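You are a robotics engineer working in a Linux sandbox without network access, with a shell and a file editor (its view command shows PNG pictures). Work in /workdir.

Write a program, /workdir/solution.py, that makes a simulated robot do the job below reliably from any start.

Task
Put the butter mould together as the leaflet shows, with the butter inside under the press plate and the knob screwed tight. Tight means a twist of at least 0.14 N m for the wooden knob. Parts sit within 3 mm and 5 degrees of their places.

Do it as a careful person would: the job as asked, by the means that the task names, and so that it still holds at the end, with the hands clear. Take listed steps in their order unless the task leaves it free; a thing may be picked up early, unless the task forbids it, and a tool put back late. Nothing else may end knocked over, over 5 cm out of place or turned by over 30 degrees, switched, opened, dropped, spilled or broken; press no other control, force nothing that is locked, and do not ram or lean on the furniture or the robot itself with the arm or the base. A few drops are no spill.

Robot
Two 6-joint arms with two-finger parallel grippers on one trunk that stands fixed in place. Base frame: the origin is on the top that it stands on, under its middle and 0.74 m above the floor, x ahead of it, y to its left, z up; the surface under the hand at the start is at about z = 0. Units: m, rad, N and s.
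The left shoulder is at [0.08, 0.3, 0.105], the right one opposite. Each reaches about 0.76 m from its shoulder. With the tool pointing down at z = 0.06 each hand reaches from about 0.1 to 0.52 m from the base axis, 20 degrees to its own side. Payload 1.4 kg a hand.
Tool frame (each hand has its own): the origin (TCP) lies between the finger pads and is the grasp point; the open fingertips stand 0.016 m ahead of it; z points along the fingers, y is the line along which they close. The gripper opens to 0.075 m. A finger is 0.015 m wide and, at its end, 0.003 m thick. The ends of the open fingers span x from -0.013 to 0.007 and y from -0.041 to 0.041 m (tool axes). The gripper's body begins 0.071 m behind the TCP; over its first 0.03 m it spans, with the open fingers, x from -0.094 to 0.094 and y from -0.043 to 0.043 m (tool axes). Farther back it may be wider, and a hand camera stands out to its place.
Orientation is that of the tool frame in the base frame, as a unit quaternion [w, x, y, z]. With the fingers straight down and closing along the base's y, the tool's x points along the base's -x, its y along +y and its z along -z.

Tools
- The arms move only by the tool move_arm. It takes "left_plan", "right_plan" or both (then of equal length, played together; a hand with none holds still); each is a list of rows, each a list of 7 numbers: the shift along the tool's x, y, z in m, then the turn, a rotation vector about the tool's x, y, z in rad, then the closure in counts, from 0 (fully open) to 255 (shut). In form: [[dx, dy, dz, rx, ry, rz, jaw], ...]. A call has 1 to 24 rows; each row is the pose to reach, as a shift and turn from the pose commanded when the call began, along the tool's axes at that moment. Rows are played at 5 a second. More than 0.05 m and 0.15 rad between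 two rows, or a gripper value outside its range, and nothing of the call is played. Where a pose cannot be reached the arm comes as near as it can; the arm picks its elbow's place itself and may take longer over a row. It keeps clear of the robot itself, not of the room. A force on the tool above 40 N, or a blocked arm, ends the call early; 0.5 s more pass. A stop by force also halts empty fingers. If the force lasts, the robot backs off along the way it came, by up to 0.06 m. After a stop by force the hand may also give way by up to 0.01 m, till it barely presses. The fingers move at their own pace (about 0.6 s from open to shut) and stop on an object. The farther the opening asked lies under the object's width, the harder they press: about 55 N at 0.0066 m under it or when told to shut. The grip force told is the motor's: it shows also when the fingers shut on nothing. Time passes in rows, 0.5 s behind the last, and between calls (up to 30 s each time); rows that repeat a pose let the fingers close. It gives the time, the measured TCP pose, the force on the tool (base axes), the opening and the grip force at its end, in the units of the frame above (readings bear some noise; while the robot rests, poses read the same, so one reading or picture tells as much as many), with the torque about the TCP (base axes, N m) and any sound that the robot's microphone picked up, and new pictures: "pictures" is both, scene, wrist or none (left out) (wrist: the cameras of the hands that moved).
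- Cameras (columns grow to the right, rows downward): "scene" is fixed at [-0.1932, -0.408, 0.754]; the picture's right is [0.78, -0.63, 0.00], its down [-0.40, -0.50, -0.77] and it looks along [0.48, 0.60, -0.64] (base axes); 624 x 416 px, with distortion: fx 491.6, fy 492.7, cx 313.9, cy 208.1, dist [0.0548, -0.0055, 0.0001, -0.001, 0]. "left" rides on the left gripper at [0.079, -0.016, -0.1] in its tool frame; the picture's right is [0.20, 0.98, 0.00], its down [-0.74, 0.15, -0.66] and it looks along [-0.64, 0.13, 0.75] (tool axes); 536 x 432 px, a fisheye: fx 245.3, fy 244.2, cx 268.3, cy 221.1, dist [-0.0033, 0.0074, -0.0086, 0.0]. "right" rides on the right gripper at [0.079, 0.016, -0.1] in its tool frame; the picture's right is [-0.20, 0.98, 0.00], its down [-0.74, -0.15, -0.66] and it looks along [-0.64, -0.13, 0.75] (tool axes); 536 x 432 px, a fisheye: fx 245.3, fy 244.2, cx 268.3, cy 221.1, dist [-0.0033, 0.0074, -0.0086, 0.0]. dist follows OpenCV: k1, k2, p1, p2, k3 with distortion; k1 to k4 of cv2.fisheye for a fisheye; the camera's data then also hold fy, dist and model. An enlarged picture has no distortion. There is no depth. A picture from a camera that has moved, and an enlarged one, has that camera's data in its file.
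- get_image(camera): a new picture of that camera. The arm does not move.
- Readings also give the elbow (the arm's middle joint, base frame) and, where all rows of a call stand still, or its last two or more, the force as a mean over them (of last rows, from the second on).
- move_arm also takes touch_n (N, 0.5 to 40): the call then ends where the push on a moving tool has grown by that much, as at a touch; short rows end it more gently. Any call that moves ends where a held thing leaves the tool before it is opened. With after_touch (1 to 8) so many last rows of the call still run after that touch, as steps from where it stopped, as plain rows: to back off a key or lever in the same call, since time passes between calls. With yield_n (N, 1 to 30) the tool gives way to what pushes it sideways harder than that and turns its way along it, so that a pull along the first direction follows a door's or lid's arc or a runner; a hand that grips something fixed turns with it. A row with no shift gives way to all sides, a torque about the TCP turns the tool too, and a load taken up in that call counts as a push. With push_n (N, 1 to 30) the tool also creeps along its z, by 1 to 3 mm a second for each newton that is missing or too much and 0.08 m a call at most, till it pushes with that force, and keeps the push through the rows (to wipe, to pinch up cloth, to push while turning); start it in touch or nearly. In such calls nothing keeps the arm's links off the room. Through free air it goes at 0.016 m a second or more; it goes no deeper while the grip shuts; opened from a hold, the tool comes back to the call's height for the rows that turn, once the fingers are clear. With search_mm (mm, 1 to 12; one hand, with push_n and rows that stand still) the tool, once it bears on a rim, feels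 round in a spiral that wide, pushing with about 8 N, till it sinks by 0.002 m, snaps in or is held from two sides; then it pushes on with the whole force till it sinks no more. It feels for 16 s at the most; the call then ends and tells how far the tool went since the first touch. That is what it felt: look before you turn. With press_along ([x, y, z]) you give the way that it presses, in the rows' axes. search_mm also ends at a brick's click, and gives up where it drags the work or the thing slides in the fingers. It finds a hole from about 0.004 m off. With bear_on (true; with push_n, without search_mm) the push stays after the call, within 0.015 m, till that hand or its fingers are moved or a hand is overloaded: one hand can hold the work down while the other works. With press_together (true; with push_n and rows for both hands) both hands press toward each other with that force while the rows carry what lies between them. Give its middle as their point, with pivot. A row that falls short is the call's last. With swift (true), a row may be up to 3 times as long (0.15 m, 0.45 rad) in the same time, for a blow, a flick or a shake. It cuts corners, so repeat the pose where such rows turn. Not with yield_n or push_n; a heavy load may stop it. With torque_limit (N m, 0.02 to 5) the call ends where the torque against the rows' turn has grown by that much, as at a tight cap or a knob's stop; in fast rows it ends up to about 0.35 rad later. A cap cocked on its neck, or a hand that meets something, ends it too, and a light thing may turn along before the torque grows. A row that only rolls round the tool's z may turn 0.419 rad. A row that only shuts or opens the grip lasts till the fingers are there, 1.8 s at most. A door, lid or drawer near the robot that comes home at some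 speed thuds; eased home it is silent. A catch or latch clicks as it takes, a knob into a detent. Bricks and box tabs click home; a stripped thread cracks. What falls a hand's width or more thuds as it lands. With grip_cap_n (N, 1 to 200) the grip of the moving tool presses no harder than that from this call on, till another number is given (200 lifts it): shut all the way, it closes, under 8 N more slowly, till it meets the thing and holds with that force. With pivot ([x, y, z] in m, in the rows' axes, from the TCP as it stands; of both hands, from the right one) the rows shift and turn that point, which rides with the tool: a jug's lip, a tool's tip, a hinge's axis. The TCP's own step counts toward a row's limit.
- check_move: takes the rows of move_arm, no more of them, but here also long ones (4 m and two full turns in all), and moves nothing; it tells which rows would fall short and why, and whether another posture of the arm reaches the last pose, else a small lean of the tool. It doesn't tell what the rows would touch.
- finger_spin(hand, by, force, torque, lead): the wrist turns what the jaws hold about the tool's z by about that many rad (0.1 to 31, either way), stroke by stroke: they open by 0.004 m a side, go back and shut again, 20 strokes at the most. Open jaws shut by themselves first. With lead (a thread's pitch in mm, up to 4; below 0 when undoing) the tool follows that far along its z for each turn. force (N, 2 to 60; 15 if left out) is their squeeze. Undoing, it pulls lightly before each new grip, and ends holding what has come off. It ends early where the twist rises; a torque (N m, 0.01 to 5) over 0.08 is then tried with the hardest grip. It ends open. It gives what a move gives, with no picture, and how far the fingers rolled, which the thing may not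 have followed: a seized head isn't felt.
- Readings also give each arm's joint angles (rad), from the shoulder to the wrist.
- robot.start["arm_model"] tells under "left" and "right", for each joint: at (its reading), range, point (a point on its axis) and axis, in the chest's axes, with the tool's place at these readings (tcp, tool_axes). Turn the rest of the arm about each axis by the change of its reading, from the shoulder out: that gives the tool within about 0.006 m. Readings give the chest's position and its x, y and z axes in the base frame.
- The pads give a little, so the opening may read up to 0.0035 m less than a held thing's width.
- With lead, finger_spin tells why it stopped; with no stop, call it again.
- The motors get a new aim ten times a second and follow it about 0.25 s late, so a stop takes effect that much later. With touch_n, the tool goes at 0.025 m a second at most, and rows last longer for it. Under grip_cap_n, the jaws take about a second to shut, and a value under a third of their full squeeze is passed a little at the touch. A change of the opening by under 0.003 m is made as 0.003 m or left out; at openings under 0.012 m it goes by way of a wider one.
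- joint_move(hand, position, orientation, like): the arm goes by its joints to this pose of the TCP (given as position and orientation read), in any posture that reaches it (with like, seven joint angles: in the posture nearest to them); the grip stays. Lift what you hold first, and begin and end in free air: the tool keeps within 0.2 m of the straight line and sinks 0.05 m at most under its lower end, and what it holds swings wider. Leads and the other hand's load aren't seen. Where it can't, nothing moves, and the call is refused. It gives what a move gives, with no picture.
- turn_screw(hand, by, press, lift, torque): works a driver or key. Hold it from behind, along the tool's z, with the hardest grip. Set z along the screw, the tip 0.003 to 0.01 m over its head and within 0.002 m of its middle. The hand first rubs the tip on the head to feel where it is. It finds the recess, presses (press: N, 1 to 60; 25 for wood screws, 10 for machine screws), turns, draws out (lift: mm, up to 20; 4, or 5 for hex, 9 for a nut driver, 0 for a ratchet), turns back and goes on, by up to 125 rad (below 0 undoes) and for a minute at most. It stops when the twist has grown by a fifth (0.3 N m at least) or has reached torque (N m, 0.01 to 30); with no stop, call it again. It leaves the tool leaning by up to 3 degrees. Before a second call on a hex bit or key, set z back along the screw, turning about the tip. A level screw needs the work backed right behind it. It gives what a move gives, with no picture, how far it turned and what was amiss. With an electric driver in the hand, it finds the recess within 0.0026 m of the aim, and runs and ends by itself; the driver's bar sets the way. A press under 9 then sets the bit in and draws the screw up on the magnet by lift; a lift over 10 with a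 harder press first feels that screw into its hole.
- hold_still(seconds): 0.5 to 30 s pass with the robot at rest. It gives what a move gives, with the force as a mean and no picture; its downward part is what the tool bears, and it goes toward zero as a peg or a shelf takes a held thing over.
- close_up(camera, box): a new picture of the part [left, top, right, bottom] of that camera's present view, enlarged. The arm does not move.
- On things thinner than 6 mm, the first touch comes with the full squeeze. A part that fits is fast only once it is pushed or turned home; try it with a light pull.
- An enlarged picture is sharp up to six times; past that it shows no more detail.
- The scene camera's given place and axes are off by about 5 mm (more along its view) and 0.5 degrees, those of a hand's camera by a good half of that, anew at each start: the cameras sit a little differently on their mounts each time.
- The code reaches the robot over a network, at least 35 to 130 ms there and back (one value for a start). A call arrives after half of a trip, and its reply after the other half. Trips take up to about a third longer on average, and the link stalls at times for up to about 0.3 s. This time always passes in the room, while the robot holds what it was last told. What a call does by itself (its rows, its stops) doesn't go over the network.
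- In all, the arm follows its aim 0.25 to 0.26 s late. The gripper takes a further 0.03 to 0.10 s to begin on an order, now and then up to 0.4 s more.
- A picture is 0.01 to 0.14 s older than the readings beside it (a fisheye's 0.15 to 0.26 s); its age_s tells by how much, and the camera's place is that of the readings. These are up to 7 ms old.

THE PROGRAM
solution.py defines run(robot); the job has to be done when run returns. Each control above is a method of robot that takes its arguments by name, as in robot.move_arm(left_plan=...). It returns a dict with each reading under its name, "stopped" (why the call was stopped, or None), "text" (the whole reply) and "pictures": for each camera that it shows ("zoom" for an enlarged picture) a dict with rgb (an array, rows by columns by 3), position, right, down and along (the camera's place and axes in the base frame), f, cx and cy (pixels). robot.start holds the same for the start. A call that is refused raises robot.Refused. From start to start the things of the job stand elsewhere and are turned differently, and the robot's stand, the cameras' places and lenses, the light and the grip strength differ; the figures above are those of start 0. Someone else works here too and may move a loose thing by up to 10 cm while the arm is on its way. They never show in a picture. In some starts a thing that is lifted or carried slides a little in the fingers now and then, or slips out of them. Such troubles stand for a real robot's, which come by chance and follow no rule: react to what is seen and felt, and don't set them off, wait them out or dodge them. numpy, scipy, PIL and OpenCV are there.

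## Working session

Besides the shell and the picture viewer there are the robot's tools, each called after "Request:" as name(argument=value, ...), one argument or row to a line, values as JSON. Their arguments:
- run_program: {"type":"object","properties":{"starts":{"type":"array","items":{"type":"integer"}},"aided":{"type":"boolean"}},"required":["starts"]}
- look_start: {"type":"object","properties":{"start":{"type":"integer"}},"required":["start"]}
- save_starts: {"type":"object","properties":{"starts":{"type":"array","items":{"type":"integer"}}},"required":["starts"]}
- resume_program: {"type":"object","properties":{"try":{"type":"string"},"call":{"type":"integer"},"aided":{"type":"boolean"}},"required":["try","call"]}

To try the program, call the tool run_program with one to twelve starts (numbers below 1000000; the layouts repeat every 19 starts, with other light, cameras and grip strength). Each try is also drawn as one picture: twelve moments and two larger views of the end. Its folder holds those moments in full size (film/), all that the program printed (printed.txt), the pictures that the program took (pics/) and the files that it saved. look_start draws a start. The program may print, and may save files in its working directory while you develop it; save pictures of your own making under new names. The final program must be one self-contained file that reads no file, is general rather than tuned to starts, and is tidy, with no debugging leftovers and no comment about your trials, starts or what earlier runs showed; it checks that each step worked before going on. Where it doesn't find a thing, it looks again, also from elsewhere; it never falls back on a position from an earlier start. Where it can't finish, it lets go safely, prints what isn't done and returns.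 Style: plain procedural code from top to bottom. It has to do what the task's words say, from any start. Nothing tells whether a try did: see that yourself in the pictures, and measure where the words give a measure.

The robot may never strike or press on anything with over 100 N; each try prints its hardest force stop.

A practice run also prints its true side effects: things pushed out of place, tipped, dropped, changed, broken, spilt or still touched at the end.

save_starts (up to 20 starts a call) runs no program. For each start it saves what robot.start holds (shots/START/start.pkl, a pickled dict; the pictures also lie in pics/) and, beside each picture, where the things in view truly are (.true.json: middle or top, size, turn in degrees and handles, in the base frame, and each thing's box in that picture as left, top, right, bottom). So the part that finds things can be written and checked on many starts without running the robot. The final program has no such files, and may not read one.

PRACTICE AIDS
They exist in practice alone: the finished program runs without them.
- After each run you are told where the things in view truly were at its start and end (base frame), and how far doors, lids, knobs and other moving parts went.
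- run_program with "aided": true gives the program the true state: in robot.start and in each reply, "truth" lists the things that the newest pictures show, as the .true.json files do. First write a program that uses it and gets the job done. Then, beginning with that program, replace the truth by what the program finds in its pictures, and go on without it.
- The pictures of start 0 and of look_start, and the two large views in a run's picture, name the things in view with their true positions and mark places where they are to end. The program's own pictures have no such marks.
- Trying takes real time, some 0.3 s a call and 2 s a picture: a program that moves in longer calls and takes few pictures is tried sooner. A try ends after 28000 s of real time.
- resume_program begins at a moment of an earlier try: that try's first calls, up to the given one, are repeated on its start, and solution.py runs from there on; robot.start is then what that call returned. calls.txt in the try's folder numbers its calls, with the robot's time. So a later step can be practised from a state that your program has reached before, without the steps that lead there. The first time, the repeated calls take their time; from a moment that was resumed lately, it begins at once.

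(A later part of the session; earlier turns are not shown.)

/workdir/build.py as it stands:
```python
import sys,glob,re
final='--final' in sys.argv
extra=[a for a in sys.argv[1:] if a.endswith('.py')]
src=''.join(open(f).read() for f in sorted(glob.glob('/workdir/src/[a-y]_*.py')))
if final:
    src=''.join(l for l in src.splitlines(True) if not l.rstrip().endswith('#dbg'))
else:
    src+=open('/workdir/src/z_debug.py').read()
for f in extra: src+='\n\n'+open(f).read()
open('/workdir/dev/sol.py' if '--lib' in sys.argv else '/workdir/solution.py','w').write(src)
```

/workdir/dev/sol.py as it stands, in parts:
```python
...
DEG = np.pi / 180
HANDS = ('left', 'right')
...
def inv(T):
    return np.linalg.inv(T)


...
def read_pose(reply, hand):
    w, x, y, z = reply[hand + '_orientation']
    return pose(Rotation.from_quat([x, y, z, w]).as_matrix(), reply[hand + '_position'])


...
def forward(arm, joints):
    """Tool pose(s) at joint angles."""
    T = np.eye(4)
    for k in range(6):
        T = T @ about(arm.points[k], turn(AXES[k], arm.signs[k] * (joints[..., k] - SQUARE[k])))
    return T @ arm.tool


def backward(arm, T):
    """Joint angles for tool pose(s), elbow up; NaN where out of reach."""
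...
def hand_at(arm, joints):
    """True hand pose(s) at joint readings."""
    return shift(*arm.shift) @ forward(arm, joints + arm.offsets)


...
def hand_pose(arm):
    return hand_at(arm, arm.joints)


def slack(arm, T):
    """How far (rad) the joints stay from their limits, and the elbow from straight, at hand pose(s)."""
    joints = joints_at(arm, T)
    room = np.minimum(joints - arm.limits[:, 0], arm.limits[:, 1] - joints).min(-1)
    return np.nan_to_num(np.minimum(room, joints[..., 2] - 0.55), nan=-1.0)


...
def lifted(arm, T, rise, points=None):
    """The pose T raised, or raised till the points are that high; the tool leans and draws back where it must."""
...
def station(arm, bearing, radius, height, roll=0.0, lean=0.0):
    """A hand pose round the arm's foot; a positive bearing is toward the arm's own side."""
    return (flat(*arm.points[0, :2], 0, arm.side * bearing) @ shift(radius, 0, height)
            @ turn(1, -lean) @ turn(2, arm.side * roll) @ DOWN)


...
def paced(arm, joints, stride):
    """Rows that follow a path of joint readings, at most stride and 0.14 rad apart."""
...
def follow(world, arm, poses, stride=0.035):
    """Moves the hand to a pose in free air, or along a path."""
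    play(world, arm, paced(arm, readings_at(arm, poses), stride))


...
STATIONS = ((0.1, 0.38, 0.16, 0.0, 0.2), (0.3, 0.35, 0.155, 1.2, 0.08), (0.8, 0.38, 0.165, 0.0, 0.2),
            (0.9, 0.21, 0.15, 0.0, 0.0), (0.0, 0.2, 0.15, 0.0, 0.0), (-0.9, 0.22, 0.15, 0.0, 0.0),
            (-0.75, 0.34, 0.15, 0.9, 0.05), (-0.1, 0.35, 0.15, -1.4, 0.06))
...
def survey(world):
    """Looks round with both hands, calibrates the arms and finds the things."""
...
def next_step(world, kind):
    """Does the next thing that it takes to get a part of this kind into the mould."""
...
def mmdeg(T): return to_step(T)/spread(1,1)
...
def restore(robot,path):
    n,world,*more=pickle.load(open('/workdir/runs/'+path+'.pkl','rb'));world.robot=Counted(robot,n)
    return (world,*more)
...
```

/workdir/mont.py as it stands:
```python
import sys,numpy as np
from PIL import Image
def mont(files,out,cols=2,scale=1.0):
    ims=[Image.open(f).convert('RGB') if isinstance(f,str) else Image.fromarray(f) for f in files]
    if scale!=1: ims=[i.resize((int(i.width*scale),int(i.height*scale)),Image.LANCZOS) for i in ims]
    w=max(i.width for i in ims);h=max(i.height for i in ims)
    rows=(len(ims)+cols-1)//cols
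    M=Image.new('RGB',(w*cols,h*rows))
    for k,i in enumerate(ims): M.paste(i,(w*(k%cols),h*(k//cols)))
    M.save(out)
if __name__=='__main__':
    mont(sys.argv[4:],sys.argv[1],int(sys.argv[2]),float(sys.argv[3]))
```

```bash
cd /workdir/runs; tail -32 022_start3/full.txt | cut -c1-200; echo ======; tail -32 022_start5/full.txt | cut -c1-200
```

```text
pick clamp left pitch 0.0 width 0.014 
  refit clamp 0.43 297 [-1.6 -2.2 -0.9  0.5  0.2  0.2]
  refit clamp 0.41 305 [-0.7  0.3 -0.2  0.1 -0.   0. ]
  width 0.0129
  load 0.53  [-0.8  0.8  2.2  0.1  0.6  0. ] mould 0.55 off [ 4.5  0.5 48.3  0.2  6.4 -1. ] [('true 42', 7)]
  load 0.53  [-0.8  0.8  2.3  0.1  0.7  0. ] mould 0.54 off [ 4.3 -1.1 43.1 -0.1  6.8  0.1] [('true 37', 8)]
  load 0.50  [-0.8  0.8  2.1  0.2  0.8  0.1] mould 0.49 off [ 0.6 -1.9  6.   0.5 -0.8 -0.5] [('true 6', 1)]
TRIAL clamp False 6.8 [ 0.6 -1.9  6.   0.5 -0.8 -0.5] [('true 6', 1)]
  load 0.55  [-0.9  0.8  2.3  0.2  0.8  0. ] mould 0.55 off [ 4.5 -1.4 41.3 -0.6  7.2  0. ] [('true 34', 8)]
  load 0.44  [-0.8  0.8  2.1  0.2  0.8  0. ] mould 0.49 off [-0.2  0.6 -0.2  0.9 -0.8 -0.2] [('true 0', 1)]
TRIAL clamp True 0.7 [-0.2  0.6 -0.2  0.9 -0.8 -0.2] [('true 0', 1)]
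 mould 0.56
INSPECT clamp 0.44 252 8.4 [ 2.9 -0.1  4.5 -2.  -3.8  0.5] [('true 0', 0)]
pick clamp left pitch 0.1 width 0.014 
 mould 0.57  refit clamp 0.39 290 [ 2.4 -0.4  4.7 -2.3 -0.7  0.2]
 mould 0.57  refit clamp 0.37 293 [ 3.5 -0.8  2.2 -2.2 -3.2  0.5]
  refit clamp 0.35 288 [ 2.2 -1.1  1.3 -3.7 -1.   0.4]
  width 0.0
Trying again, as the fingers missed the clamp.
CHECKPOINT trouble234 234
pick clamp left pitch 0.3 width 0.014 
 mould 0.52  refit clamp 0.33 307 [ 4.6  0.   1.4 -2.1  1.1  1. ]
 mould 0.51  refit clamp 0.30 310 [ 3.9 -0.2  2.9 -2.3 -0.9  0.5]
Trying again, as the way is out of reach.
CHECKPOINT trouble240 240
Trying again, as neither hand can get at the clamp.
CHECKPOINT trouble240 240
Trying again, as neither hand can get at the clamp.
CHECKPOINT trouble240 240
Trying again, as neither hand can get at the clamp.
CHECKPOINT trouble240 240
FAIL neither hand can get at the clamp
======
CHECKPOINT butter1 204
pick butter left pitch 0.2 width 0.048 
  refit butter 0.53 278 [ 0.1 -0.   4.7 -0.4 -0.2  0.2]
  refit butter 0.50 276 [-0.2  0.2  0.2 -0.   0.1  0. ]
  refit butter 0.58 278 [ 0.4 -0.2  0.3  0.2 -1.   0.2]
  width 0.0473
  load 0.57 SLID(0.53) [ 1.4  0.9  2.9  0.6 -2.5 -0.1] mould 0.51 off [ 1.4  2.4 63.5 -0.1  1.8 -0.9] [('true 61', 1)]
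  load 0.55  [ 0.2  1.   2.4  1.5 -0.4 -0.3] mould 0.49 off [ 0.4 -0.7 62.8  1.  -2.9  0.4] [('true 57', 3)]
  load 0.53  [ 0.1  0.9  2.8  0.8 -0.4 -0.2] mould 0.48 off [ 1.1 -1.  64.9 -0.5 -0.3  0. ] [('true 63', 0)]
  load 0.54  [-0.   0.9  2.2  0.8 -1.2 -0.1] mould 0.47 off [-0.8  0.2 51.8 -0.   0.9 -0.1] [('true 49', 1)]
TRIAL butter True 52.7 [-0.8  0.2 51.8 -0.   0.9 -0.1] [('true 49', 1)]
 mould 0.53
INSPECT butter 0.72 169 7.9 [ 6.3  1.6  7.1 -0.9 -0.4 -0.3] [('true -1', 0)]
Trying again, as neither hand can get at the butter.
CHECKPOINT trouble239 239
 mould 0.54
INSPECT butter 0.69 165 8.2 [ 6.7  1.8  7.4 -0.9 -0.4 -0.3] [('true -1', 0)]
Trying again, as neither hand can get at the butter.
CHECKPOINT trouble242 242
 mould 0.55
INSPECT butter 0.68 164 8.0 [ 6.7  1.8  7.4 -0.8 -0.3 -0.4] [('true -1', 0)]
Trying again, as neither hand can get at the butter.
CHECKPOINT trouble245 245
 mould 0.54
INSPECT butter 0.70 164 8.2 [ 6.7  1.8  7.4 -0.8 -0.4 -0.4] [('true -1', 0)]
Trying again, as neither hand can get at the butter.
CHECKPOINT trouble248 248
 mould 0.55
INSPECT butter 0.69 164 8.1 [ 6.7  1.8  7.4 -0.8 -0.4 -0.4] [('true -1', 0)]
Trying again, as neither hand can get at the butter.
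CHECKPOINT trouble251 251
FAIL neither hand can get at the butter
```

```bash
cd /workdir/runs; python3 ../mont.py ../pics/a.png 2 0.7 022_start0/v018* 022_start0/v020* 022_start0/v022* 022_start0/v023* 022_start0/v025* 022_start0/v028*; grep -n -A200 'CHECKPOINT end2' 022_start7/full.txt | cut -c1-180 | head -150
```

```text
40:CHECKPOINT end2 101
41-pick end left pitch 0.2 width 0.012 
42-  refit end holder 0.66 252 [ 2.1  1.2  2.5  0.2 -0.3  0.2]
43-  refit end 0.44 201 [ 0.6 -0.  -0.9  0.1 -0.2 -0.2]
44-  alike ['0.44', '0.40']
45-  refit end 0.36 195 [-0.9  0.  -0.8 -0.2  0.2  0. ]
46-  width 0.0112
47-  load 0.48  [ 0.5  0.8 -2.   0.5  0.4 -0. ] mould 0.54 off [ 2.5 -1.5 72.9 -1.2 -7.5 -0.4] [('true 69', 8)]
48-  load 0.51  [ 0.6  0.8 -1.9  0.4  0.   0. ] mould 0.52 off [ 1.6  0.2 68.1  0.1 -8.6 -0.1] [('true 64', 8)]
49-  load 0.54  [ 0.3  0.9 -1.7  0.3  0.1  0.1] mould 0.56 off [-0.   0.8 47.4  0.2  0.6 -0. ] [('true 48', 0)]
50-TRIAL end True 47.8 [-0.   0.8 47.4  0.2  0.6 -0. ] [('true 48', 0)]
51- mould 0.57
52-INSPECT end 0.58 142 0.8 [-0.3  0.7  0.3  0.2 -0.8 -0.2] [('true 0', 0)]
53-CHECKPOINT end1 129
54-pick end left pitch 0.3 width 0.012 relay
55-  refit end holder 0.67 375 [-1.7 -0.1 -0.4  0.   0.1 -0.1]
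56-  refit end 0.41 201 [ 0.7  0.1 -0.9  0.2 -0.  -0.1]
57-  alike ['0.41', '0.39']
58-  refit end 0.34 195 [ 1.2  0.3 -0.3 -0.  -0.1 -0.1]
59-  width 0.0112
60-  load 0.52  [-1.9  0.8 -1.6 -0.2 -0.8 -0.2]
61-SET DOWN end [156.4   3.    0. ] ('err', array([-0.6, -1. ,  0. ]), 'tilt', 0, 'vs 0')
62-pick end right pitch 0.0 width 0.012 relay
63-  refit end 0.37 250 [-0.7  3.2  3.8  1.2  0.2  1.2]
64-  alike ['0.37', '0.34']
65-  refit end 0.35 245 [ 0.   0.  -0.2  0.  -0.1  0. ]
66-  refit end 0.36 257 [ 0.9  0.5  0.4  0.  -0.1  0. ]
67-  width 0.0112
68-  load 0.48  [ 0.5 -0.7 -0.8 -0.7  0.2 -0. ]
69-SET DOWN end [148.3   2.1   0. ] ('err', array([-4.7, -0.9,  0. ]), 'tilt', 0, 'vs 0')
70-pick end right pitch 0.1 width 0.012 relay
71-  refit end 0.56 237 [ 2.  -0.5  4.4  0.1  1.2 -0.5]
72-  alike ['0.57', '0.50']
73-  refit end 0.57 225 [ 0.3  0.1 -0.5 -0.  -0.5  0.1]
74-  refit end 0.51 246 [ 0.1  0.3  0.2  0.   0.5 -0.2]
75-  width 0.0112
76-  load 0.47  [ 0.4 -0.4  0.7 -0.4  0.7  0.1]
77-SET DOWN end [165.5  -0.9   0. ] ('err', array([-4.5, -0.9,  0. ]), 'tilt', 0, 'vs 0')
78-pick end right pitch 0.0 width 0.012 relay
79-  refit end 0.42 250 [-0.3  0.2  5.  -1.1  0.2 -0. ]
80-  alike ['0.42', '0.33']
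81-  refit end 0.42 246 [-0.2 -0.2 -0.  -0.   0.   0. ]
82-  refit end 0.39 257 [-0.8  0.5 -0.4 -0.   0.1 -0.1]
83-  width 0.0112
84-  load 0.48  [-2.7 -0.4  1.3  0.3 -0.   0.3]
85-SET DOWN end [168.7  -0.7   0. ] ('err', array([-3.3,  0.3,  0. ]), 'tilt', 0, 'vs 0')
86-pick end right pitch 0.0 width 0.012 relay
87-  refit end 0.41 247 [ 0.2  1.5  3.6  1.1 -0.4  0.1]
88-  alike ['0.40', '0.34']
89-  refit end 0.37 258 [-0.1 -0.3 -0.2  0.1 -0.  -0.1]
90-  width 0.011
91-  load 0.53  [ 0.2 -0.3 -1.  -0.1 -0.   0.3]
92-SET DOWN end [161.8   1.2   0. ] ('err', array([-2.2, -1.8,  0. ]), 'tilt', 0, 'vs 0')
93-pick end right pitch 0.0 width 0.012 relay
94-  refit end 0.43 247 [ 4.2  0.1  1.3  0.3 -0.2 -0.1]
95-  alike ['0.43', '0.42']
96-  refit end 0.44 259 [ 1.  -0.5  0.3 -0.1 -0.1 -0. ]
97-  width 0.0112
98-  load 0.37  [-0.4 -0.5 -2.3 -0.2 -0.8 -0.2]
99-SET DOWN end [156.4   6.8   0. ] ('err', array([-2.6,  1.8,  0. ]), 'tilt', 0, 'vs 0')
100-pick end right pitch 0.0 width 0.012 relay
101-  refit end 0.39 251 [ 1.7  0.3  3.9 -1.3 -0.5 -0. ]
102-  alike ['0.39', '0.36']
103-  refit end 0.39 245 [-0.5  1.  -0.2 -0.  -0.  -0.2]
104-  refit end 0.38 257 [ 0.  -1.1  0.1 -0.   0.   0.1]
105-  width 0.0112
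106-  load 0.43  [-1.8 -0.3 18.7 -0.1 -0.2  0. ]
107-SET DOWN end [165.    4.7   0. ] ('err', array([-4. ,  0.7,  0. ]), 'tilt', 0, 'vs 0')
108-pick end right pitch 0.0 width 0.012 relay
109-  refit end 0.38 249 [-0.4  1.   3.2  1.1 -0.2  0.1]
110-  alike ['0.38', '0.33']
111-  refit end 0.36 245 [-0.3 -0.2  0.3  0.  -0.  -0.1]
112-  refit end 0.36 257 [ 0.6 -0.2  0.1  0.  -0.1 -0.1]
113-  width 0.0112
114-  load 0.36  [-0.3 -0.3 -0.4 -0.2 -0.3  0.2]
115-SET DOWN end [151.1   6.4   0. ] ('err', array([-3.9,  0.4,  0. ]), 'tilt', 0, 'vs 0')
116-pick end right pitch 0.0 width 0.012 relay
117-  refit end 0.41 250 [ 0.6  0.6  3.6 -1.3 -0.3 -0.2]
118-  alike ['0.41', '0.35']
119-  refit end 0.41 245 [-0.1 -0.4 -0.4 -0.  -0.1  0.1]
120-  refit end 0.41 257 [-0.2 -0.6  0.6 -0.   0.2  0. ]
121-  width 0.0112
122-  load 0.38  [ 0.1 -0.5 -0.9 -0.7  0.  -0.1]
123-SET DOWN end [154.8   2.4   0. ] ('err', array([-5.2,  0.4,  0. ]), 'tilt', 0, 'vs 0')
124-pick end right pitch 0.0 width 0.012 relay
125-  refit end 0.35 248 [ 0.2  0.1  3.6  1.2 -0.1  0.1]
126-  alike ['0.35', '0.30']
127-  refit end 0.28 245 [ 0.7 -0.1  0.  -0.6 -0.3  0.1]
128-Trying again, as the end is not where it was.
129-CHECKPOINT trouble308 308
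130-  search ['0.43', '0.45', '0.39', '0.46', '0.41', '0.38', '0.21', '0.46']
131-SEEK end 0.46 [157.7   3.2  62.1] [ 0. -0. -1.] ('err', array([-2.6,  1.3,  2.1]), 'tilt', 0, 'vs 179')
132-pick end right pitch 0.0 width 0.012 relay
133-  refit end 0.29 247 [ 0.7  1.7  3.3  0.4 -1.1  0.3]
134-  alike ['0.29', '0.31']
135-Trying again, as the end lies another way round.
136-CHECKPOINT trouble323 323
137-pick end left pitch 0.8 width 0.012 relay
138-  refit end 0.41 187 [-1.4  3.1 -5.4 -1.9  0.2 -0. ]
139-  alike ['0.39', '0.46']
140-Trying again, as the end lies another way round.
141-CHECKPOINT trouble329 329
142-pick end right pitch 0.0 width 0.012 relay
143-  refit end 0.36 248 [7.2 3.8 3.8 0.5 0.3 1.1]
144-  alike ['0.36', '0.31']
145-  refit end 0.27 246 [ 0.  -0.3 -0.5 -0.9  0.   0.2]
146-Trying again, as the end is not where it was.
147-CHECKPOINT trouble338 338
148-  search ['0.43', '0.40', '0.45', '0.41', '0.40', '0.38', '0.11', '0.45']
149-SEEK end 0.45 [156.9   2.4   2.2] [-0.  0.  1.] ('err', array([-2.8,  0.6,  2.2]), 'tilt', 0, 'vs 1')
150-pick end right pitch 0.0 width 0.012 relay
151-  refit end 0.36 249 [ 0.2 -2.5  3.5 -1.3  0.1  0.3]
152-  alike ['0.36', '0.32']
153-  refit end 0.31 245 [-0.2  0.5 -0.2  0.2  0.  -0.1]
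154-  refit end 0.33 258 [-0.4 -0.4  0.3 -0.2  0.1 -0.1]
155-  width 0.0112
156-  load 0.44  [-1.  -0.4 -0.8  0.1 -0.2  0.1]
157-SET DOWN end [174.5  -0.3   0. ] ('err', array([-3.5,  0.7,  0. ]), 'tilt', 0, 'vs 0')
158-pick end left pitch 0.2 width 0.012 relay
159-  refit end 0.46 262 [-2.3 -2.7  2.4  1.   0.8 -0.7]
160-  alike ['0.46', '0.43']
161-  refit end 0.43 263 [-0.4 -0.6 -1.4  0.1 -0.1  0. ]
162-  width 0.0112
163-  load 0.61  [-0.   0.8  4.2  0.2 -0.2 -0.2]
164-SET DOWN end [173.3   0.3   0. ] ('err', array([-1.7,  0.3,  0. ]), 'tilt', 0, 'vs 0')
165-pick end right pitch 0.0 width 0.012 relay
166-  refit end 0.44 249 [ 0.9 -1.8  3.3 -1.2 -0.4  0.8]
167-  alike ['0.44', '0.40']
168-  refit end 0.42 258 [-0.4  0.2  0.4 -0.1  0.  -0.2]
169-  width 0.0112
170-  load 0.41  [-1.2 -0.4 -1.9 -0.7 -0.1 -0.2]
171-SET DOWN end [164.6   1.    0. ] ('err', array([-3.4,  1. ,  0. ]), 'tilt', 0, 'vs 0')
172-pick end right pitch 0.0 width 0.012 relay
173-  refit end 0.41 250 [-1.   0.3  4.7  1.2  0.  -0.1]
174-  alike ['0.41', '0.37']
175-  refit end 0.41 246 [ 0.4 -0.6 -0.3  0.1  0.1 -0.2]
176-  refit end 0.41 258 [ 0.5  1.5 -0.9  0.1  0.   0.2]
177-  width 0.0112
178-  load 0.39  [-0.3 -0.4 -0.9 -0.7 -0.2 -0. ]
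179-SET DOWN end [169.5  -6.3   0. ] ('err', array([-4.5,  0.7,  0. ]), 'tilt', 0, 'vs 0')
180-pick end left pitch 0.1 width 0.012 relay
181-  refit end 0.46 229 [ 0.7  3.3  3.5 -1.3 -0.2 -0.7]
182-  alike ['0.46', '0.43']
183-  refit end 0.45 224 [-0.2  0.1  0.1 -0.  -0.   0.1]
184-  refit end 0.43 243 [ 1.3 -0.4 -1.7 -0.1  0.2 -0.1]
185-  width 0.0112
186-  load 0.45  [-0.4  0.9  1.   0.7  0.4 -0.2]
187-SET DOWN end [158.4  -7.    0. ] ('err', array([ 0.4, -1. ,  0. ]), 'tilt', 0, 'vs 0')
188-pick end right pitch 0.1 width 0.012 relay
189-  refit end 0.48 233 [ 3.   1.7  4.  -0.3 -1.2  0.1]
```

View /workdir/pics/a.png

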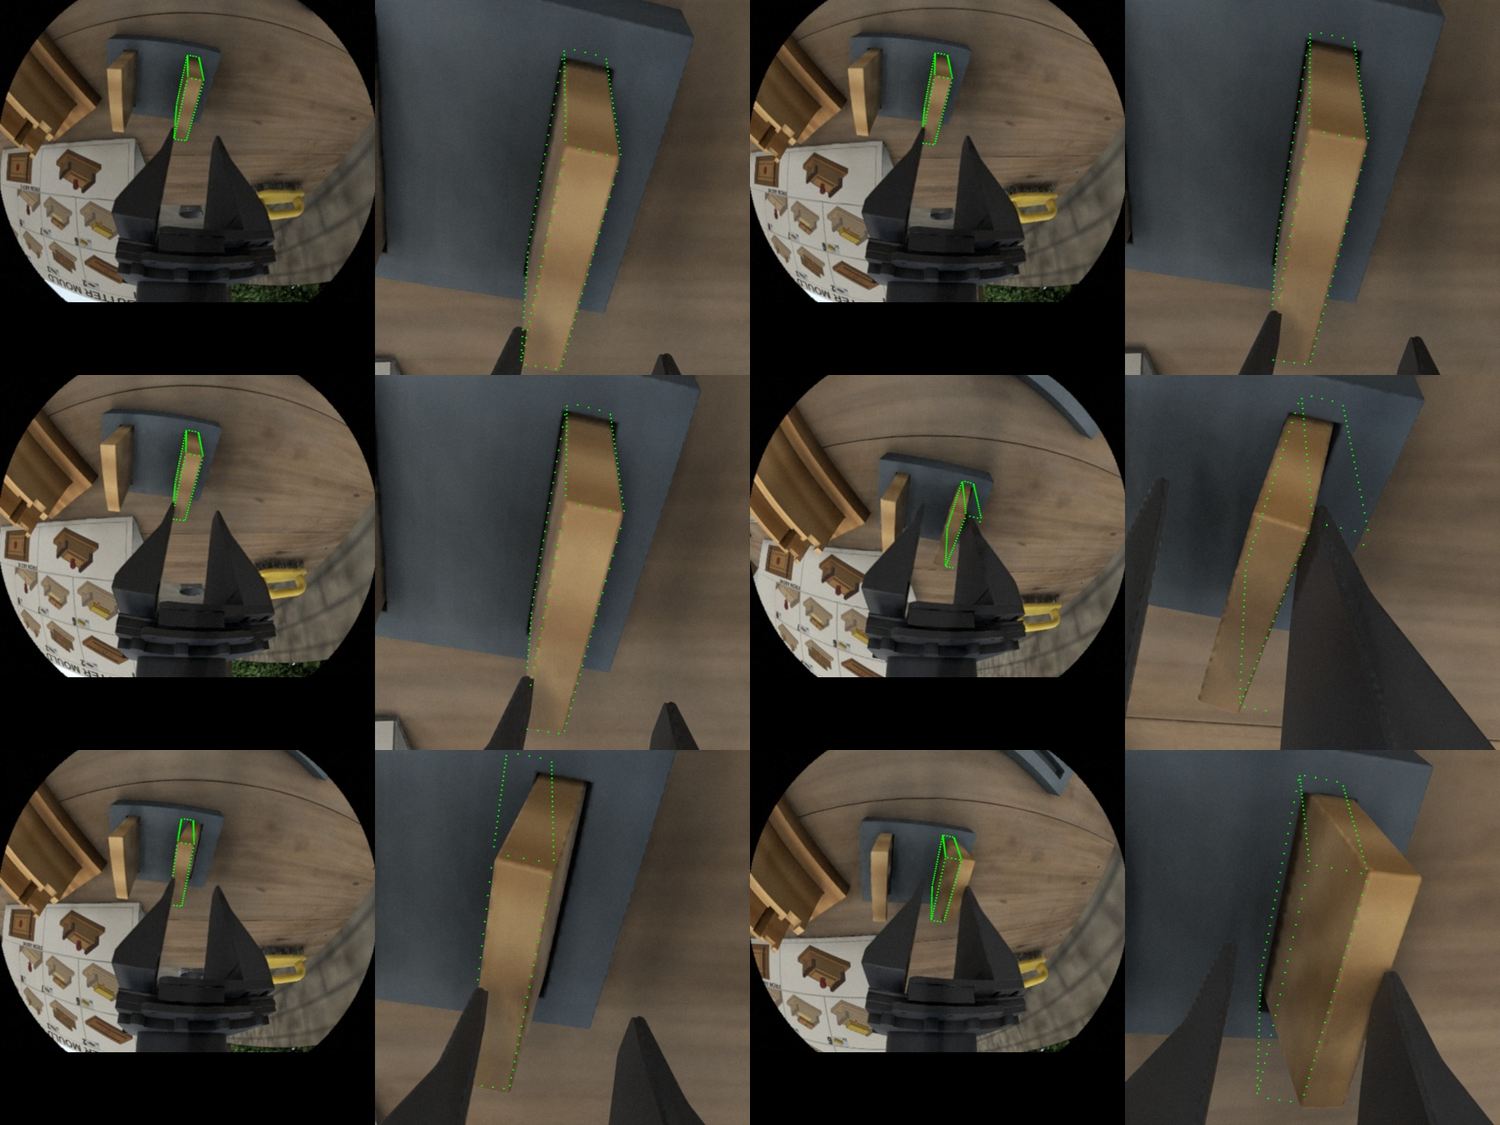

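```bash
cd /workdir/dev; sed -n 108,128p ../runs/022_start0/calls.txt | cut -c1-250; cat > t_a.py <<'E'
from lay import *
import glob
for k in (18,20,22,23):
    v,kind,P,floor,oth,tr=pickle.load(open(f'../runs/022_start0/k{k:03d}_refit.pkl','rb'))
    a=v['arm'];H=hand_at(a,v['joints'])
    print(k,np.round(v['joints'],3).tolist(),mmdeg(inv(P)@H),slack(a,H),mmdeg(inv(a.aim)@forward(a,v['joints'])))
print(a.limits,a.offsets/DEG)
E
python3 t_a.py
```

```text
108 219.4 s move_arm
109 219.5 s get_image
110 219.6 s close_up
111 219.6 s close_up
112 225.1 s move_arm
113 225.2 s get_image
114 225.3 s close_up
115 229.6 s move_arm
116 229.7 s get_image
117 229.8 s close_up
118 231.9 s move_arm
119 231.9 s get_image
120 232.0 s close_up
121 233.6 s move_arm
122 235.4 s move_arm
123 235.4 s get_image
124 235.5 s close_up
125 237.6 s move_arm
126 240.9 s move_arm
127 240.9 s get_image
128 241.0 s close_up
18 [-0.566, 0.807, 0.733, 1.355, 1.519, -0.76] [ -7.1  -7.1  91.3 177.2  -0.5 -13.6] 0.18084501320006785 [-1.2 -2.   1.   0.2  0.   0.3]
20 [-0.562, 0.842, 0.707, 1.354, 1.525, -0.764] [-12.5  -8.5  84.4 176.5  -0.8 -12.1] 0.1568049566238071 [-0.3 -0.3  0.5 -0.   0.1  0. ]
22 [-0.568, 0.836, 0.713, 1.359, 1.525, -0.76] [-10.1  -8.7  83.5 177.3  -0.6 -12.6] 0.16341807910947803 [ 0.2  0.4  0.5 -0.  -0.1  0. ]
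23 [-0.574, 0.743, 0.982, 1.333, 1.534, -0.762] [  25.1   20.6   60.6 -176.5   -0.2    2.4] 0.20287401065307753 [ 22.5 -19.8 -11.6   3.5   4.4  -0.2]
[[-2.6  3. ]
 [-1.5  2.1]
 [ 0.   3.1]
 [-1.5  1.5]
 [ 0.   3.1]
 [-2.1  2.1]] [-0.   0.1 -0.5  6.8 -1.1 -0.9]
```

```bash
cd /workdir; cat > dev/x_a.py <<'E'
@logged
def run(robot):
    world,=restore(robot,'022_start0/end2')
    global play
    play0=play
    def play(world,arm,aims,**o):
        a0=arm.aim
        r=play0(world,arm,aims,**o)
        print('PLAY',len(aims),'step',mmdeg(inv(a0)@aims[-1]),'miss',mmdeg(inv(aims[-1])@read_pose(r,arm.hand)),np.round(r[arm.hand+'_joint angles'],3).tolist(),np.round(backward(arm,aims[-1]),3).tolist())
        print(r['text'][:600])
        return r
    try: next_step(world,'end')
    except Trouble as e: print(e)
E
python3 build.py dev/x_a.py
```

```text
(no output)
```

Request:
resume_program(
  try="022_start0",
  call=111,
  aided=true,
)

```text
start 0: the program ran to its end; ended at 238 s after 17 calls; force stops 0; side effects: none; picture: runs/023_start0/film.png
truly, at the start (base frame, m): mould base middle [0.387, 0.336, 0.011], turned 26.0 degrees; mould side middle [0.215, 0.617, 0.045], turned 66.0 degrees; mould end middle [0.447, 0.556, 0.04], turned -102.0 degrees; mould clamp middle [0.165, 0.265, 0.02], turned -169.0 degrees; mould side middle [0.269, 0.592, 0.045], turned 66.0 degrees; mould end middle [0.435, 0.497, 0.04], turned -102.0 degrees; mould clamp middle [0.536, -0.099, 0.02], turned -16.0 degrees; butter block middle [0.44, 0.036, 0.029], turned -90.0 degrees; press plate middle [0.373, -0.167, 0.016], turned 59.0 degrees; wooden knob middle [0.139, -0.062, 0.019], turned -21.0 degrees; leaflet middle [0.644, 0.272, 0.133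], turned -88.0 degrees; end holder middle [0.441, 0.526, 0.012], turned -102.0 degrees; butter dish middle [0.44, 0.036, 0.005], turned -90.0 degrees; side holder middle [0.242, 0.605, 0.012], turned -114.0 degrees
truly, at the end (base frame, m): mould base middle [0.387, 0.336, 0.011], turned 26.0 degrees; mould side middle [0.371, 0.367, 0.047], turned -154.0 degrees; mould end middle [0.447, 0.556, 0.04], turned -102.0 degrees; mould clamp middle [0.165, 0.265, 0.02], turned -169.0 degrees; mould side middle [0.403, 0.304, 0.047], turned 26.0 degrees; mould end middle [0.435, 0.497, 0.04], turned -102.0 degrees; mould clamp middle [0.536, -0.099, 0.02], turned -16.0 degrees; butter block middle [0.44, 0.036, 0.029], turned -90.0 degrees; press plate middle [0.373, -0.167, 0.016], turned 59.0 degrees; wooden knob middle [0.139, -0.062, 0.019], turned -21.0 degrees; end holder middle [0.441, 0.526, 0.012], turned -102.0 degrees; side holder middle [0.242, 0.605, 0.012], turned -114.0 degrees; leaflet middle [0.644, 0.272, 0.133], turned -88.0 degrees; scrubbing brush middle [0.71, 0.773, 0.042], turned -96.0 degrees
```

```bash
cd /workdir; cut -c1-260 runs/023_start0/full.txt | grep -v '^right\|^chest\|^left_\(wrist\|ft\|fin\|wid\|el\)' | head -80
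```

```text
pick end left pitch 0.1 width 0.012 
PLAY 20 step [-151.8  144.1   30.9    0.1   -3.4   38.1] miss [-9.5  7.1 -3.2 -2.  -2.3  0.2] [-0.569, 0.808, 0.0, 0.738, 1.36, 1.518, -0.761] [-0.57, 0.813, 0.745, 1.4, 1.52, -0.76]
clock: 224.4
left_position: [0.4526, 0.5762, 0.1113]
left_orientation: [0.109, 0.098, 0.988, 0.052]
left_joint angles: [-0.569, 0.808, 0.0, 0.738, 1.36, 1.518, -0.761]
  refit end holder 0.61 266 [-0.7 -1.6  2.7 -0.1  0.2  0.1]
  refit end 0.38 197 [-0.4 -0.  -1.7  0.2 -0.9 -0.2]
  alike ['0.38', '0.37']
PLAY 14 step [ 7.3 -5.3  2.4  2.2  3.  -0.1] miss [-17.8  17.5   4.9  -4.   -4.1   0.5] [-0.567, 0.862, 0.0, 0.665, 1.342, 1.527, -0.763] [-0.567, 0.861, 0.656, 1.453, 1.527, -0.759]
clock: 228.4
left_position: [0.4666, 0.5866, 0.1062]
left_orientation: [0.12, 0.1, 0.985, 0.067]
left_joint angles: [-0.567, 0.862, 0.0, 0.665, 1.342, 1.527, -0.763]
  refit end holder 0.56 365 [ 0.3 -0.5  1.7  0.2 -0.8 -0.1]
  refit end 0.39 183 [ 0.5  0.3  0.7 -0.1  0.7  0.2]
PLAY 16 step [ 17.1 -16.5  -9.6   4.    4.3  -0.6] miss [-12.1  11.8   7.8  -3.   -3.1   0.2] [-0.569, 0.85, 0.0, 0.691, 1.354, 1.529, -0.759] [-0.568, 0.872, 0.627, 1.473, 1.528, -0.758]
clock: 230.1
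left_position: [0.4601, 0.5828, 0.1042]
left_orientation: [0.109, 0.097, 0.987, 0.059]
left_joint angles: [-0.569, 0.85, 0.0, 0.691, 1.354, 1.529, -0.759]
left hand out of reach, approached as far as the arm can: row 3 (row 3: joint 4 at its end (1 is at the shoulder); short by 0.006 m and 0.035 rad)
  refit end holder 0.62 306 [ 0.9  0.3 -0.2  0.4  0.6 -0. ]
  refit end 0.42 170 [-0.6 -0.2  0.6 -0.5 -0.3  0. ]
PLAY 15 step [ 12.5 -11.6  -9.6   2.8   2.7  -0.1] miss [-7.6  6.7  5.2 -2.1 -2.   0.2] [-0.567, 0.827, 0.0, 0.724, 1.363, 1.529, -0.759] [-0.57, 0.851, 0.663, 1.452, 1.526, -0.76]
clock: 231.6
left_position: [0.4534, 0.5785, 0.1061]
left_orientation: [0.102, 0.098, 0.989, 0.053]
left_joint angles: [-0.567, 0.827, 0.0, 0.724, 1.363, 1.529, -0.759]
left hand out of reach, approached as far as the arm can: row 2 (row 2: joint 4 at its end (1 is at the shoulder); short by 0.006 m and 0.035 rad)
PLAY 7 step [ 14.8 -11.1  29.6   1.9   1.8  -0.2] miss [ -8.5   5.1 -31.9  -1.2  -1.   -0.1] [-0.567, 0.808, 0.0, 0.756, 1.372, 1.529, -0.757] [-0.57, 0.79, 0.919, 1.253, 1.526, -0.761]
clock: 232.4
left_position: [0.447, 0.5746, 0.1063]
left_orientation: [0.094, 0.096, 0.99, 0.047]
left_joint angles: [-0.567, 0.808, 0.0, 0.756, 1.372, 1.529, -0.757]
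left hand out of reach, approached as far as the arm can: row 1 (row 1: joint 4 at its end (1 is at the shoulder); short by 0.003 m and 0.017 rad)
  refit end 0.41 186 [ 0.4  0.6 -2.  -0.1  0.  -0.1]
PLAY 2 step [ 0.6 -0.9  1.8  0.  -0.1  0.3] miss [ -7.4   5.1 -32.3  -0.8  -0.7  -0. ] [-0.571, 0.808, 0.0, 0.763, 1.372, 1.525, -0.766] [-0.57, 0.782, 0.941, 1.238, 1.524, -0.765]
clock: 233.8
left_position: [0.4454, 0.5741, 0.1045]
left_orientation: [0.092, 0.099, 0.99, 0.044]
left_joint angles: [-0.571, 0.808, 0.0, 0.763, 1.372, 1.525, -0.766]
PLAY 2 step [ 0. -0.  0.  0. -0.  0.] miss [ -5.4   2.3 -31.4  -0.3  -0.2   0.1] [-0.569, 0.803, 0.0, 0.777, 1.375, 1.525, -0.766] [-0.57, 0.782, 0.941, 1.238, 1.524, -0.765]
clock: 235.0
left_position: [0.4431, 0.5719, 0.103]
left_orientation: [0.087, 0.1, 0.99, 0.04]
left_mean force: [1.08, 0.73, -0.38]
left_joint angles: [-0.569, 0.803, 0.0, 0.777, 1.375, 1.525, -0.766]
  width 0.0
PLAY 2 step [ 0. -0.  0.  0. -0.  0.] miss [ -3.8   0.2 -32.4  -0.    0.    0.1] [-0.567, 0.794, 0.0, 0.789, 1.375, 1.525, -0.766] [-0.57, 0.782, 0.941, 1.238, 1.524, -0.765]
clock: 236.3
left_position: [0.441, 0.5701, 0.1036]
left_orientation: [0.085, 0.1, 0.991, 0.038]
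left_mean force: [-0.03, -0.06, -0.98]
left_joint angles: [-0.567, 0.794, 0.0, 0.789, 1.375, 1.525, -0.766]
PLAY 6 step [ -6.7   3.9 -36.7   0.3   0.4  -0.3] miss [-2.1  2.  -2.1 -1.7 -1.7 -0.1] [-0.569, 0.794, 0.0, 0.761, 1.37, 1.527, -0.756] [-0.569, 0.855, 0.659, 1.456, 1.526, -0.76]
clock: 237.5
left_position: [0.4458, 0.5743, 0.1112]
left_orientation: [0.098, 0.095, 0.989, 0.049]
left_joint angles: [-0.569, 0.794, 0.0, 0.761, 1.37, 1.527, -0.756]
left hand out of reach, approached as far as the arm can: row 3 (row 3: joint 4 at its end (1 is at the shoulder); short by 0.007 m and 0.017 rad)
the fingers missed the end
```

```bash
cd /workdir/dev; cat > t_b.py <<'E'
from lay import *
import glob
np.set_printoptions(precision=3)
for f in sorted(glob.glob('../runs/*/survey.pkl')):
    V=pickle.load(open(f,'rb'))
    for h in HANDS:
        own=[v for v in V if v['arm'].hand==h];a=own[0]['arm']
        cmd=np.array([backward(a,station(a,*w)) for w in STATIONS]);got=np.array([v['joints'] for v in own])
        print(f[8:18],h[0],'off',(a.offsets/DEG).round(1),'cmd',cmd[:,3].round(2),'err',(got-cmd)[:,3].round(3))
for d in sorted(glob.glob('../runs/019*')+glob.glob('../runs/022*')):
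    m={}
    for f in glob.glob(d+'/k*.pkl'):
        if 'seek' in f: continue
        v=pickle.load(open(f,'rb'))[0];m.setdefault(v['arm'].hand,[]).append((v['joints'][3],v['arm'].offsets[3]))
    print(d,{h:np.round(max(x),3).tolist() for h,x in m.items()})
E
python3 t_b.py
```

```text
Traceback (most recent call last):
  File "/workdir/dev/t_b.py", line 7, in <module>
    own=[v for v in V if v['arm'].hand==h];a=own[0]['arm']
                         ~^^^^^^^
TypeError: 'int' object is not subscriptable
```

```bash
cd /workdir/dev; sed -i "s#glob.glob('../runs/\*/survey.pkl')#glob.glob('../runs/019*/survey.pkl')+glob.glob('../runs/022*/survey.pkl')#" t_b.py; python3 t_b.py; ls ../runs/*/survey.pkl
```

```text
022_start0 l off [-0.   0.1 -0.5  6.8 -1.1 -0.9] cmd [1.37 1.41 1.39 1.42 1.42 1.42 1.43 1.4 ] err [ 0.004 -0.001 -0.002  0.007 -0.002 -0.003 -0.008 -0.001]
022_start0 r off [ 1.3  0.2 -0.1  0.7  4.   1.8] cmd [1.37 1.41 1.39 1.42 1.42 1.42 1.43 1.4 ] err [-0.002 -0.009 -0.006 -0.007 -0.005 -0.001 -0.002  0.006]
022_start3 l off [ 0.7  0.2 -0.6 -2.1  0.7 -0.5] cmd [1.37 1.41 1.39 1.42 1.42 1.41 1.43 1.4 ] err [-0.006 -0.003  0.006 -0.006 -0.006 -0.003  0.    -0.002]
022_start3 r off [ 0.7  0.1 -0.1 -1.8  2.2  1.8] cmd [1.37 1.41 1.39 1.42 1.42 1.42 1.43 1.4 ] err [ 0.    -0.003  0.009 -0.006 -0.    -0.002 -0.    -0.005]
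022_start5 l off [ 0.9  0.1 -0.7  2.5  1.7 -2.2] cmd [1.37 1.41 1.39 1.42 1.42 1.42 1.43 1.4 ] err [ 0.002 -0.002  0.002 -0.004 -0.004  0.    -0.005  0.003]
022_start5 r off [ 0.7 -0.  -0.2 -1.9  0.5  1.6] cmd [1.37 1.41 1.39 1.42 1.42 1.42 1.43 1.4 ] err [ 0.004 -0.006  0.    -0.005 -0.009 -0.003  0.     0.007]
022_start7 l off [ 0.5 -0.1 -0.5 -3.4  0.6  0.4] cmd [1.37 1.41 1.39 1.42 1.42 1.42 1.43 1.4 ] err [ 0.006 -0.002  0.004 -0.005 -0.003  0.003  0.002  0.005]
022_start7 r off [0.5 0.5 0.  2.6 0.3 1.3] cmd [1.37 1.41 1.39 1.42 1.42 1.42 1.43 1.4 ] err [-0.003 -0.002  0.003 -0.001 -0.002 -0.002 -0.007  0.001]
../runs/019_start0 {}
../runs/019_start3 {'left': [1.369, -0.039]}
../runs/019_start5 {'left': [1.472, 0.04]}
../runs/013_start2/survey.pkl
../runs/014_start4/survey.pkl
../runs/014_start5/survey.pkl
../runs/014_start8/survey.pkl
../runs/022_start0/survey.pkl
../runs/022_start3/survey.pkl
../runs/022_start5/survey.pkl
../runs/022_start7/survey.pklTraceback (most recent call last):
  File "/workdir/dev/t_b.py", line 14, in <module>
    v=pickle.load(open(f,'rb'))[0];m.setdefault(v['arm'].hand,[]).append((v['joints'][3],v['arm'].offsets[3]))
                                                ~^^^^^^^
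TypeError: 'int' object is not subscriptable
```

```bash
cd /workdir; ls runs/023_start0/film runs/023_start0/pics | head -40; grep -n 'wrist_force\|ft_torque' runs/023_start0/full.txt | grep left | head -12
```

```text
runs/023_start0/film:
00_0s.png
01_12s.png
02_26s.png
03_46s.png
04_61s.png
05_102s.png
06_117s.png
07_138s.png
08_154s.png
09_191s.png
10_217s.png
11_238s.png

runs/023_start0/pics:
134_zoom.json
134_zoom.png
136_left.json
136_left.png
137_zoom.json
137_zoom.png
140_left.json
140_left.png
141_zoom.json
141_zoom.png
143_left.json
143_left.png
144_zoom.json
144_zoom.png
147_left.json
147_left.png
148_zoom.json
148_zoom.png
6:left_wrist_force: [-0.1, 0.3, -0.3]
7:left_ft_torque: [0.04, -0.03, -0.03]
27:left_wrist_force: [0.1, 0.2, -0.3]
28:left_ft_torque: [0.12, -0.19, 0.03]
47:left_wrist_force: [0.3, 0.5, -0.1]
48:left_ft_torque: [0.17, -0.23, 0.02]
64:left_wrist_force: [3.1, 1.2, 0.0]
65:left_ft_torque: [0.14, -0.21, 0.01]
79:left_wrist_force: [-0.4, 0.8, -0.8]
80:left_ft_torque: [0.12, -0.18, -0.04]
95:left_wrist_force: [0.9, 1.1, -0.8]
96:left_ft_torque: [0.14, -0.2, -0.01]
```

View /workdir/runs/023_start0/film.png

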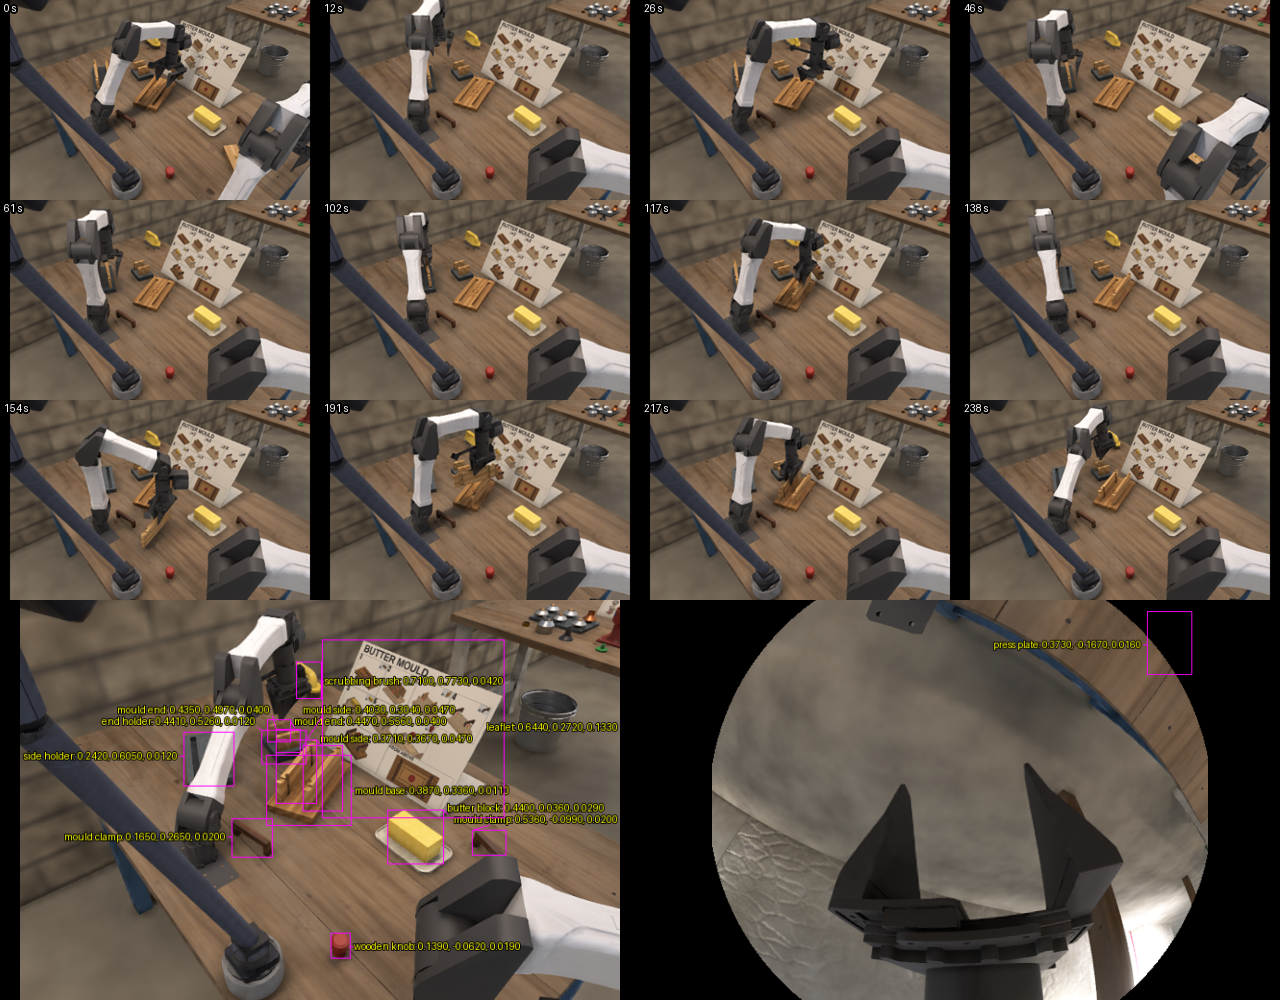

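```bash
cd /workdir; cat > dev/x_a.py <<'E'
@logged
def run(robot):
    world,=restore(robot,'022_start0/end2')
    arm=world.arms[0];np.set_printoptions(precision=3)
    follow(world,arm,lifted(arm,hand_pose(arm),.02))
    print(arm.joints)
    def go(q):
        q=np.array(q);qs=np.linspace(backward(arm,arm.aim),q,12)
        r=play(world,arm,np.vstack([paced(arm,qs,.03),forward(arm,np.array([q,q]))]))
        print(q,'err',arm.joints-q,r['left_position'],r['left_wrist_force'],r['left_ft_torque'],[l for l in r['text'].splitlines() if 'reach' in l])
    for sw,sh,el,ro in ((-.57,.78,.75,-.76),(-.57,.78,.75,0),(-.57,.78,.75,.76),(-.9,.78,.75,-.76),(-.9,.55,1.0,-.76),(-.9,.3,1.25,-.76),(-.9,.85,.62,0)):
        for w in (1.25,1.35,1.42,1.5): go([sw,sh,el,w,1.52,ro])
        print()
E
python3 build.py dev/x_a.py
```

```text
(no output)
```

Request:
resume_program(
  try="022_start0",
  call=111,
  aided=true,
)

```text
start 0: the program ran to its end; ended at 270 s after 29 calls; force stops 0; side effects: none; picture: runs/024_start0/film.png
truly, at the start (base frame, m): mould base middle [0.387, 0.336, 0.011], turned 26.0 degrees; mould side middle [0.215, 0.617, 0.045], turned 66.0 degrees; mould end middle [0.447, 0.556, 0.04], turned -102.0 degrees; mould clamp middle [0.165, 0.265, 0.02], turned -169.0 degrees; mould side middle [0.269, 0.592, 0.045], turned 66.0 degrees; mould end middle [0.435, 0.497, 0.04], turned -102.0 degrees; mould clamp middle [0.536, -0.099, 0.02], turned -16.0 degrees; butter block middle [0.44, 0.036, 0.029], turned -90.0 degrees; press plate middle [0.373, -0.167, 0.016], turned 59.0 degrees; wooden knob middle [0.139, -0.062, 0.019], turned -21.0 degrees; leaflet middle [0.644, 0.272, 0.133], turned -88.0 degrees; end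 holder middle [0.441, 0.526, 0.012], turned -102.0 degrees; butter dish middle [0.44, 0.036, 0.005], turned -90.0 degrees; side holder middle [0.242, 0.605, 0.012], turned -114.0 degrees
truly, at the end (base frame, m): mould base middle [0.387, 0.336, 0.011], turned 26.0 degrees; mould side middle [0.371, 0.367, 0.047], turned -154.0 degrees; mould end middle [0.447, 0.556, 0.04], turned -102.0 degrees; mould clamp middle [0.165, 0.265, 0.02], turned -169.0 degrees; mould side middle [0.403, 0.304, 0.047], turned 26.0 degrees; mould end middle [0.435, 0.497, 0.04], turned -102.0 degrees; mould clamp middle [0.536, -0.099, 0.02], turned -16.0 degrees; butter block middle [0.44, 0.036, 0.029], turned -90.0 degrees; press plate middle [0.373, -0.167, 0.016], turned 59.0 degrees; wooden knob middle [0.139, -0.062, 0.019], turned -21.0 degrees; end holder middle [0.441, 0.526, 0.012], turned -102.0 degrees; side holder middle [0.242, 0.605, 0.012], turned -114.0 degrees; scrubbing brush middle [0.71, 0.773, 0.042], turned -96.0 degrees
```

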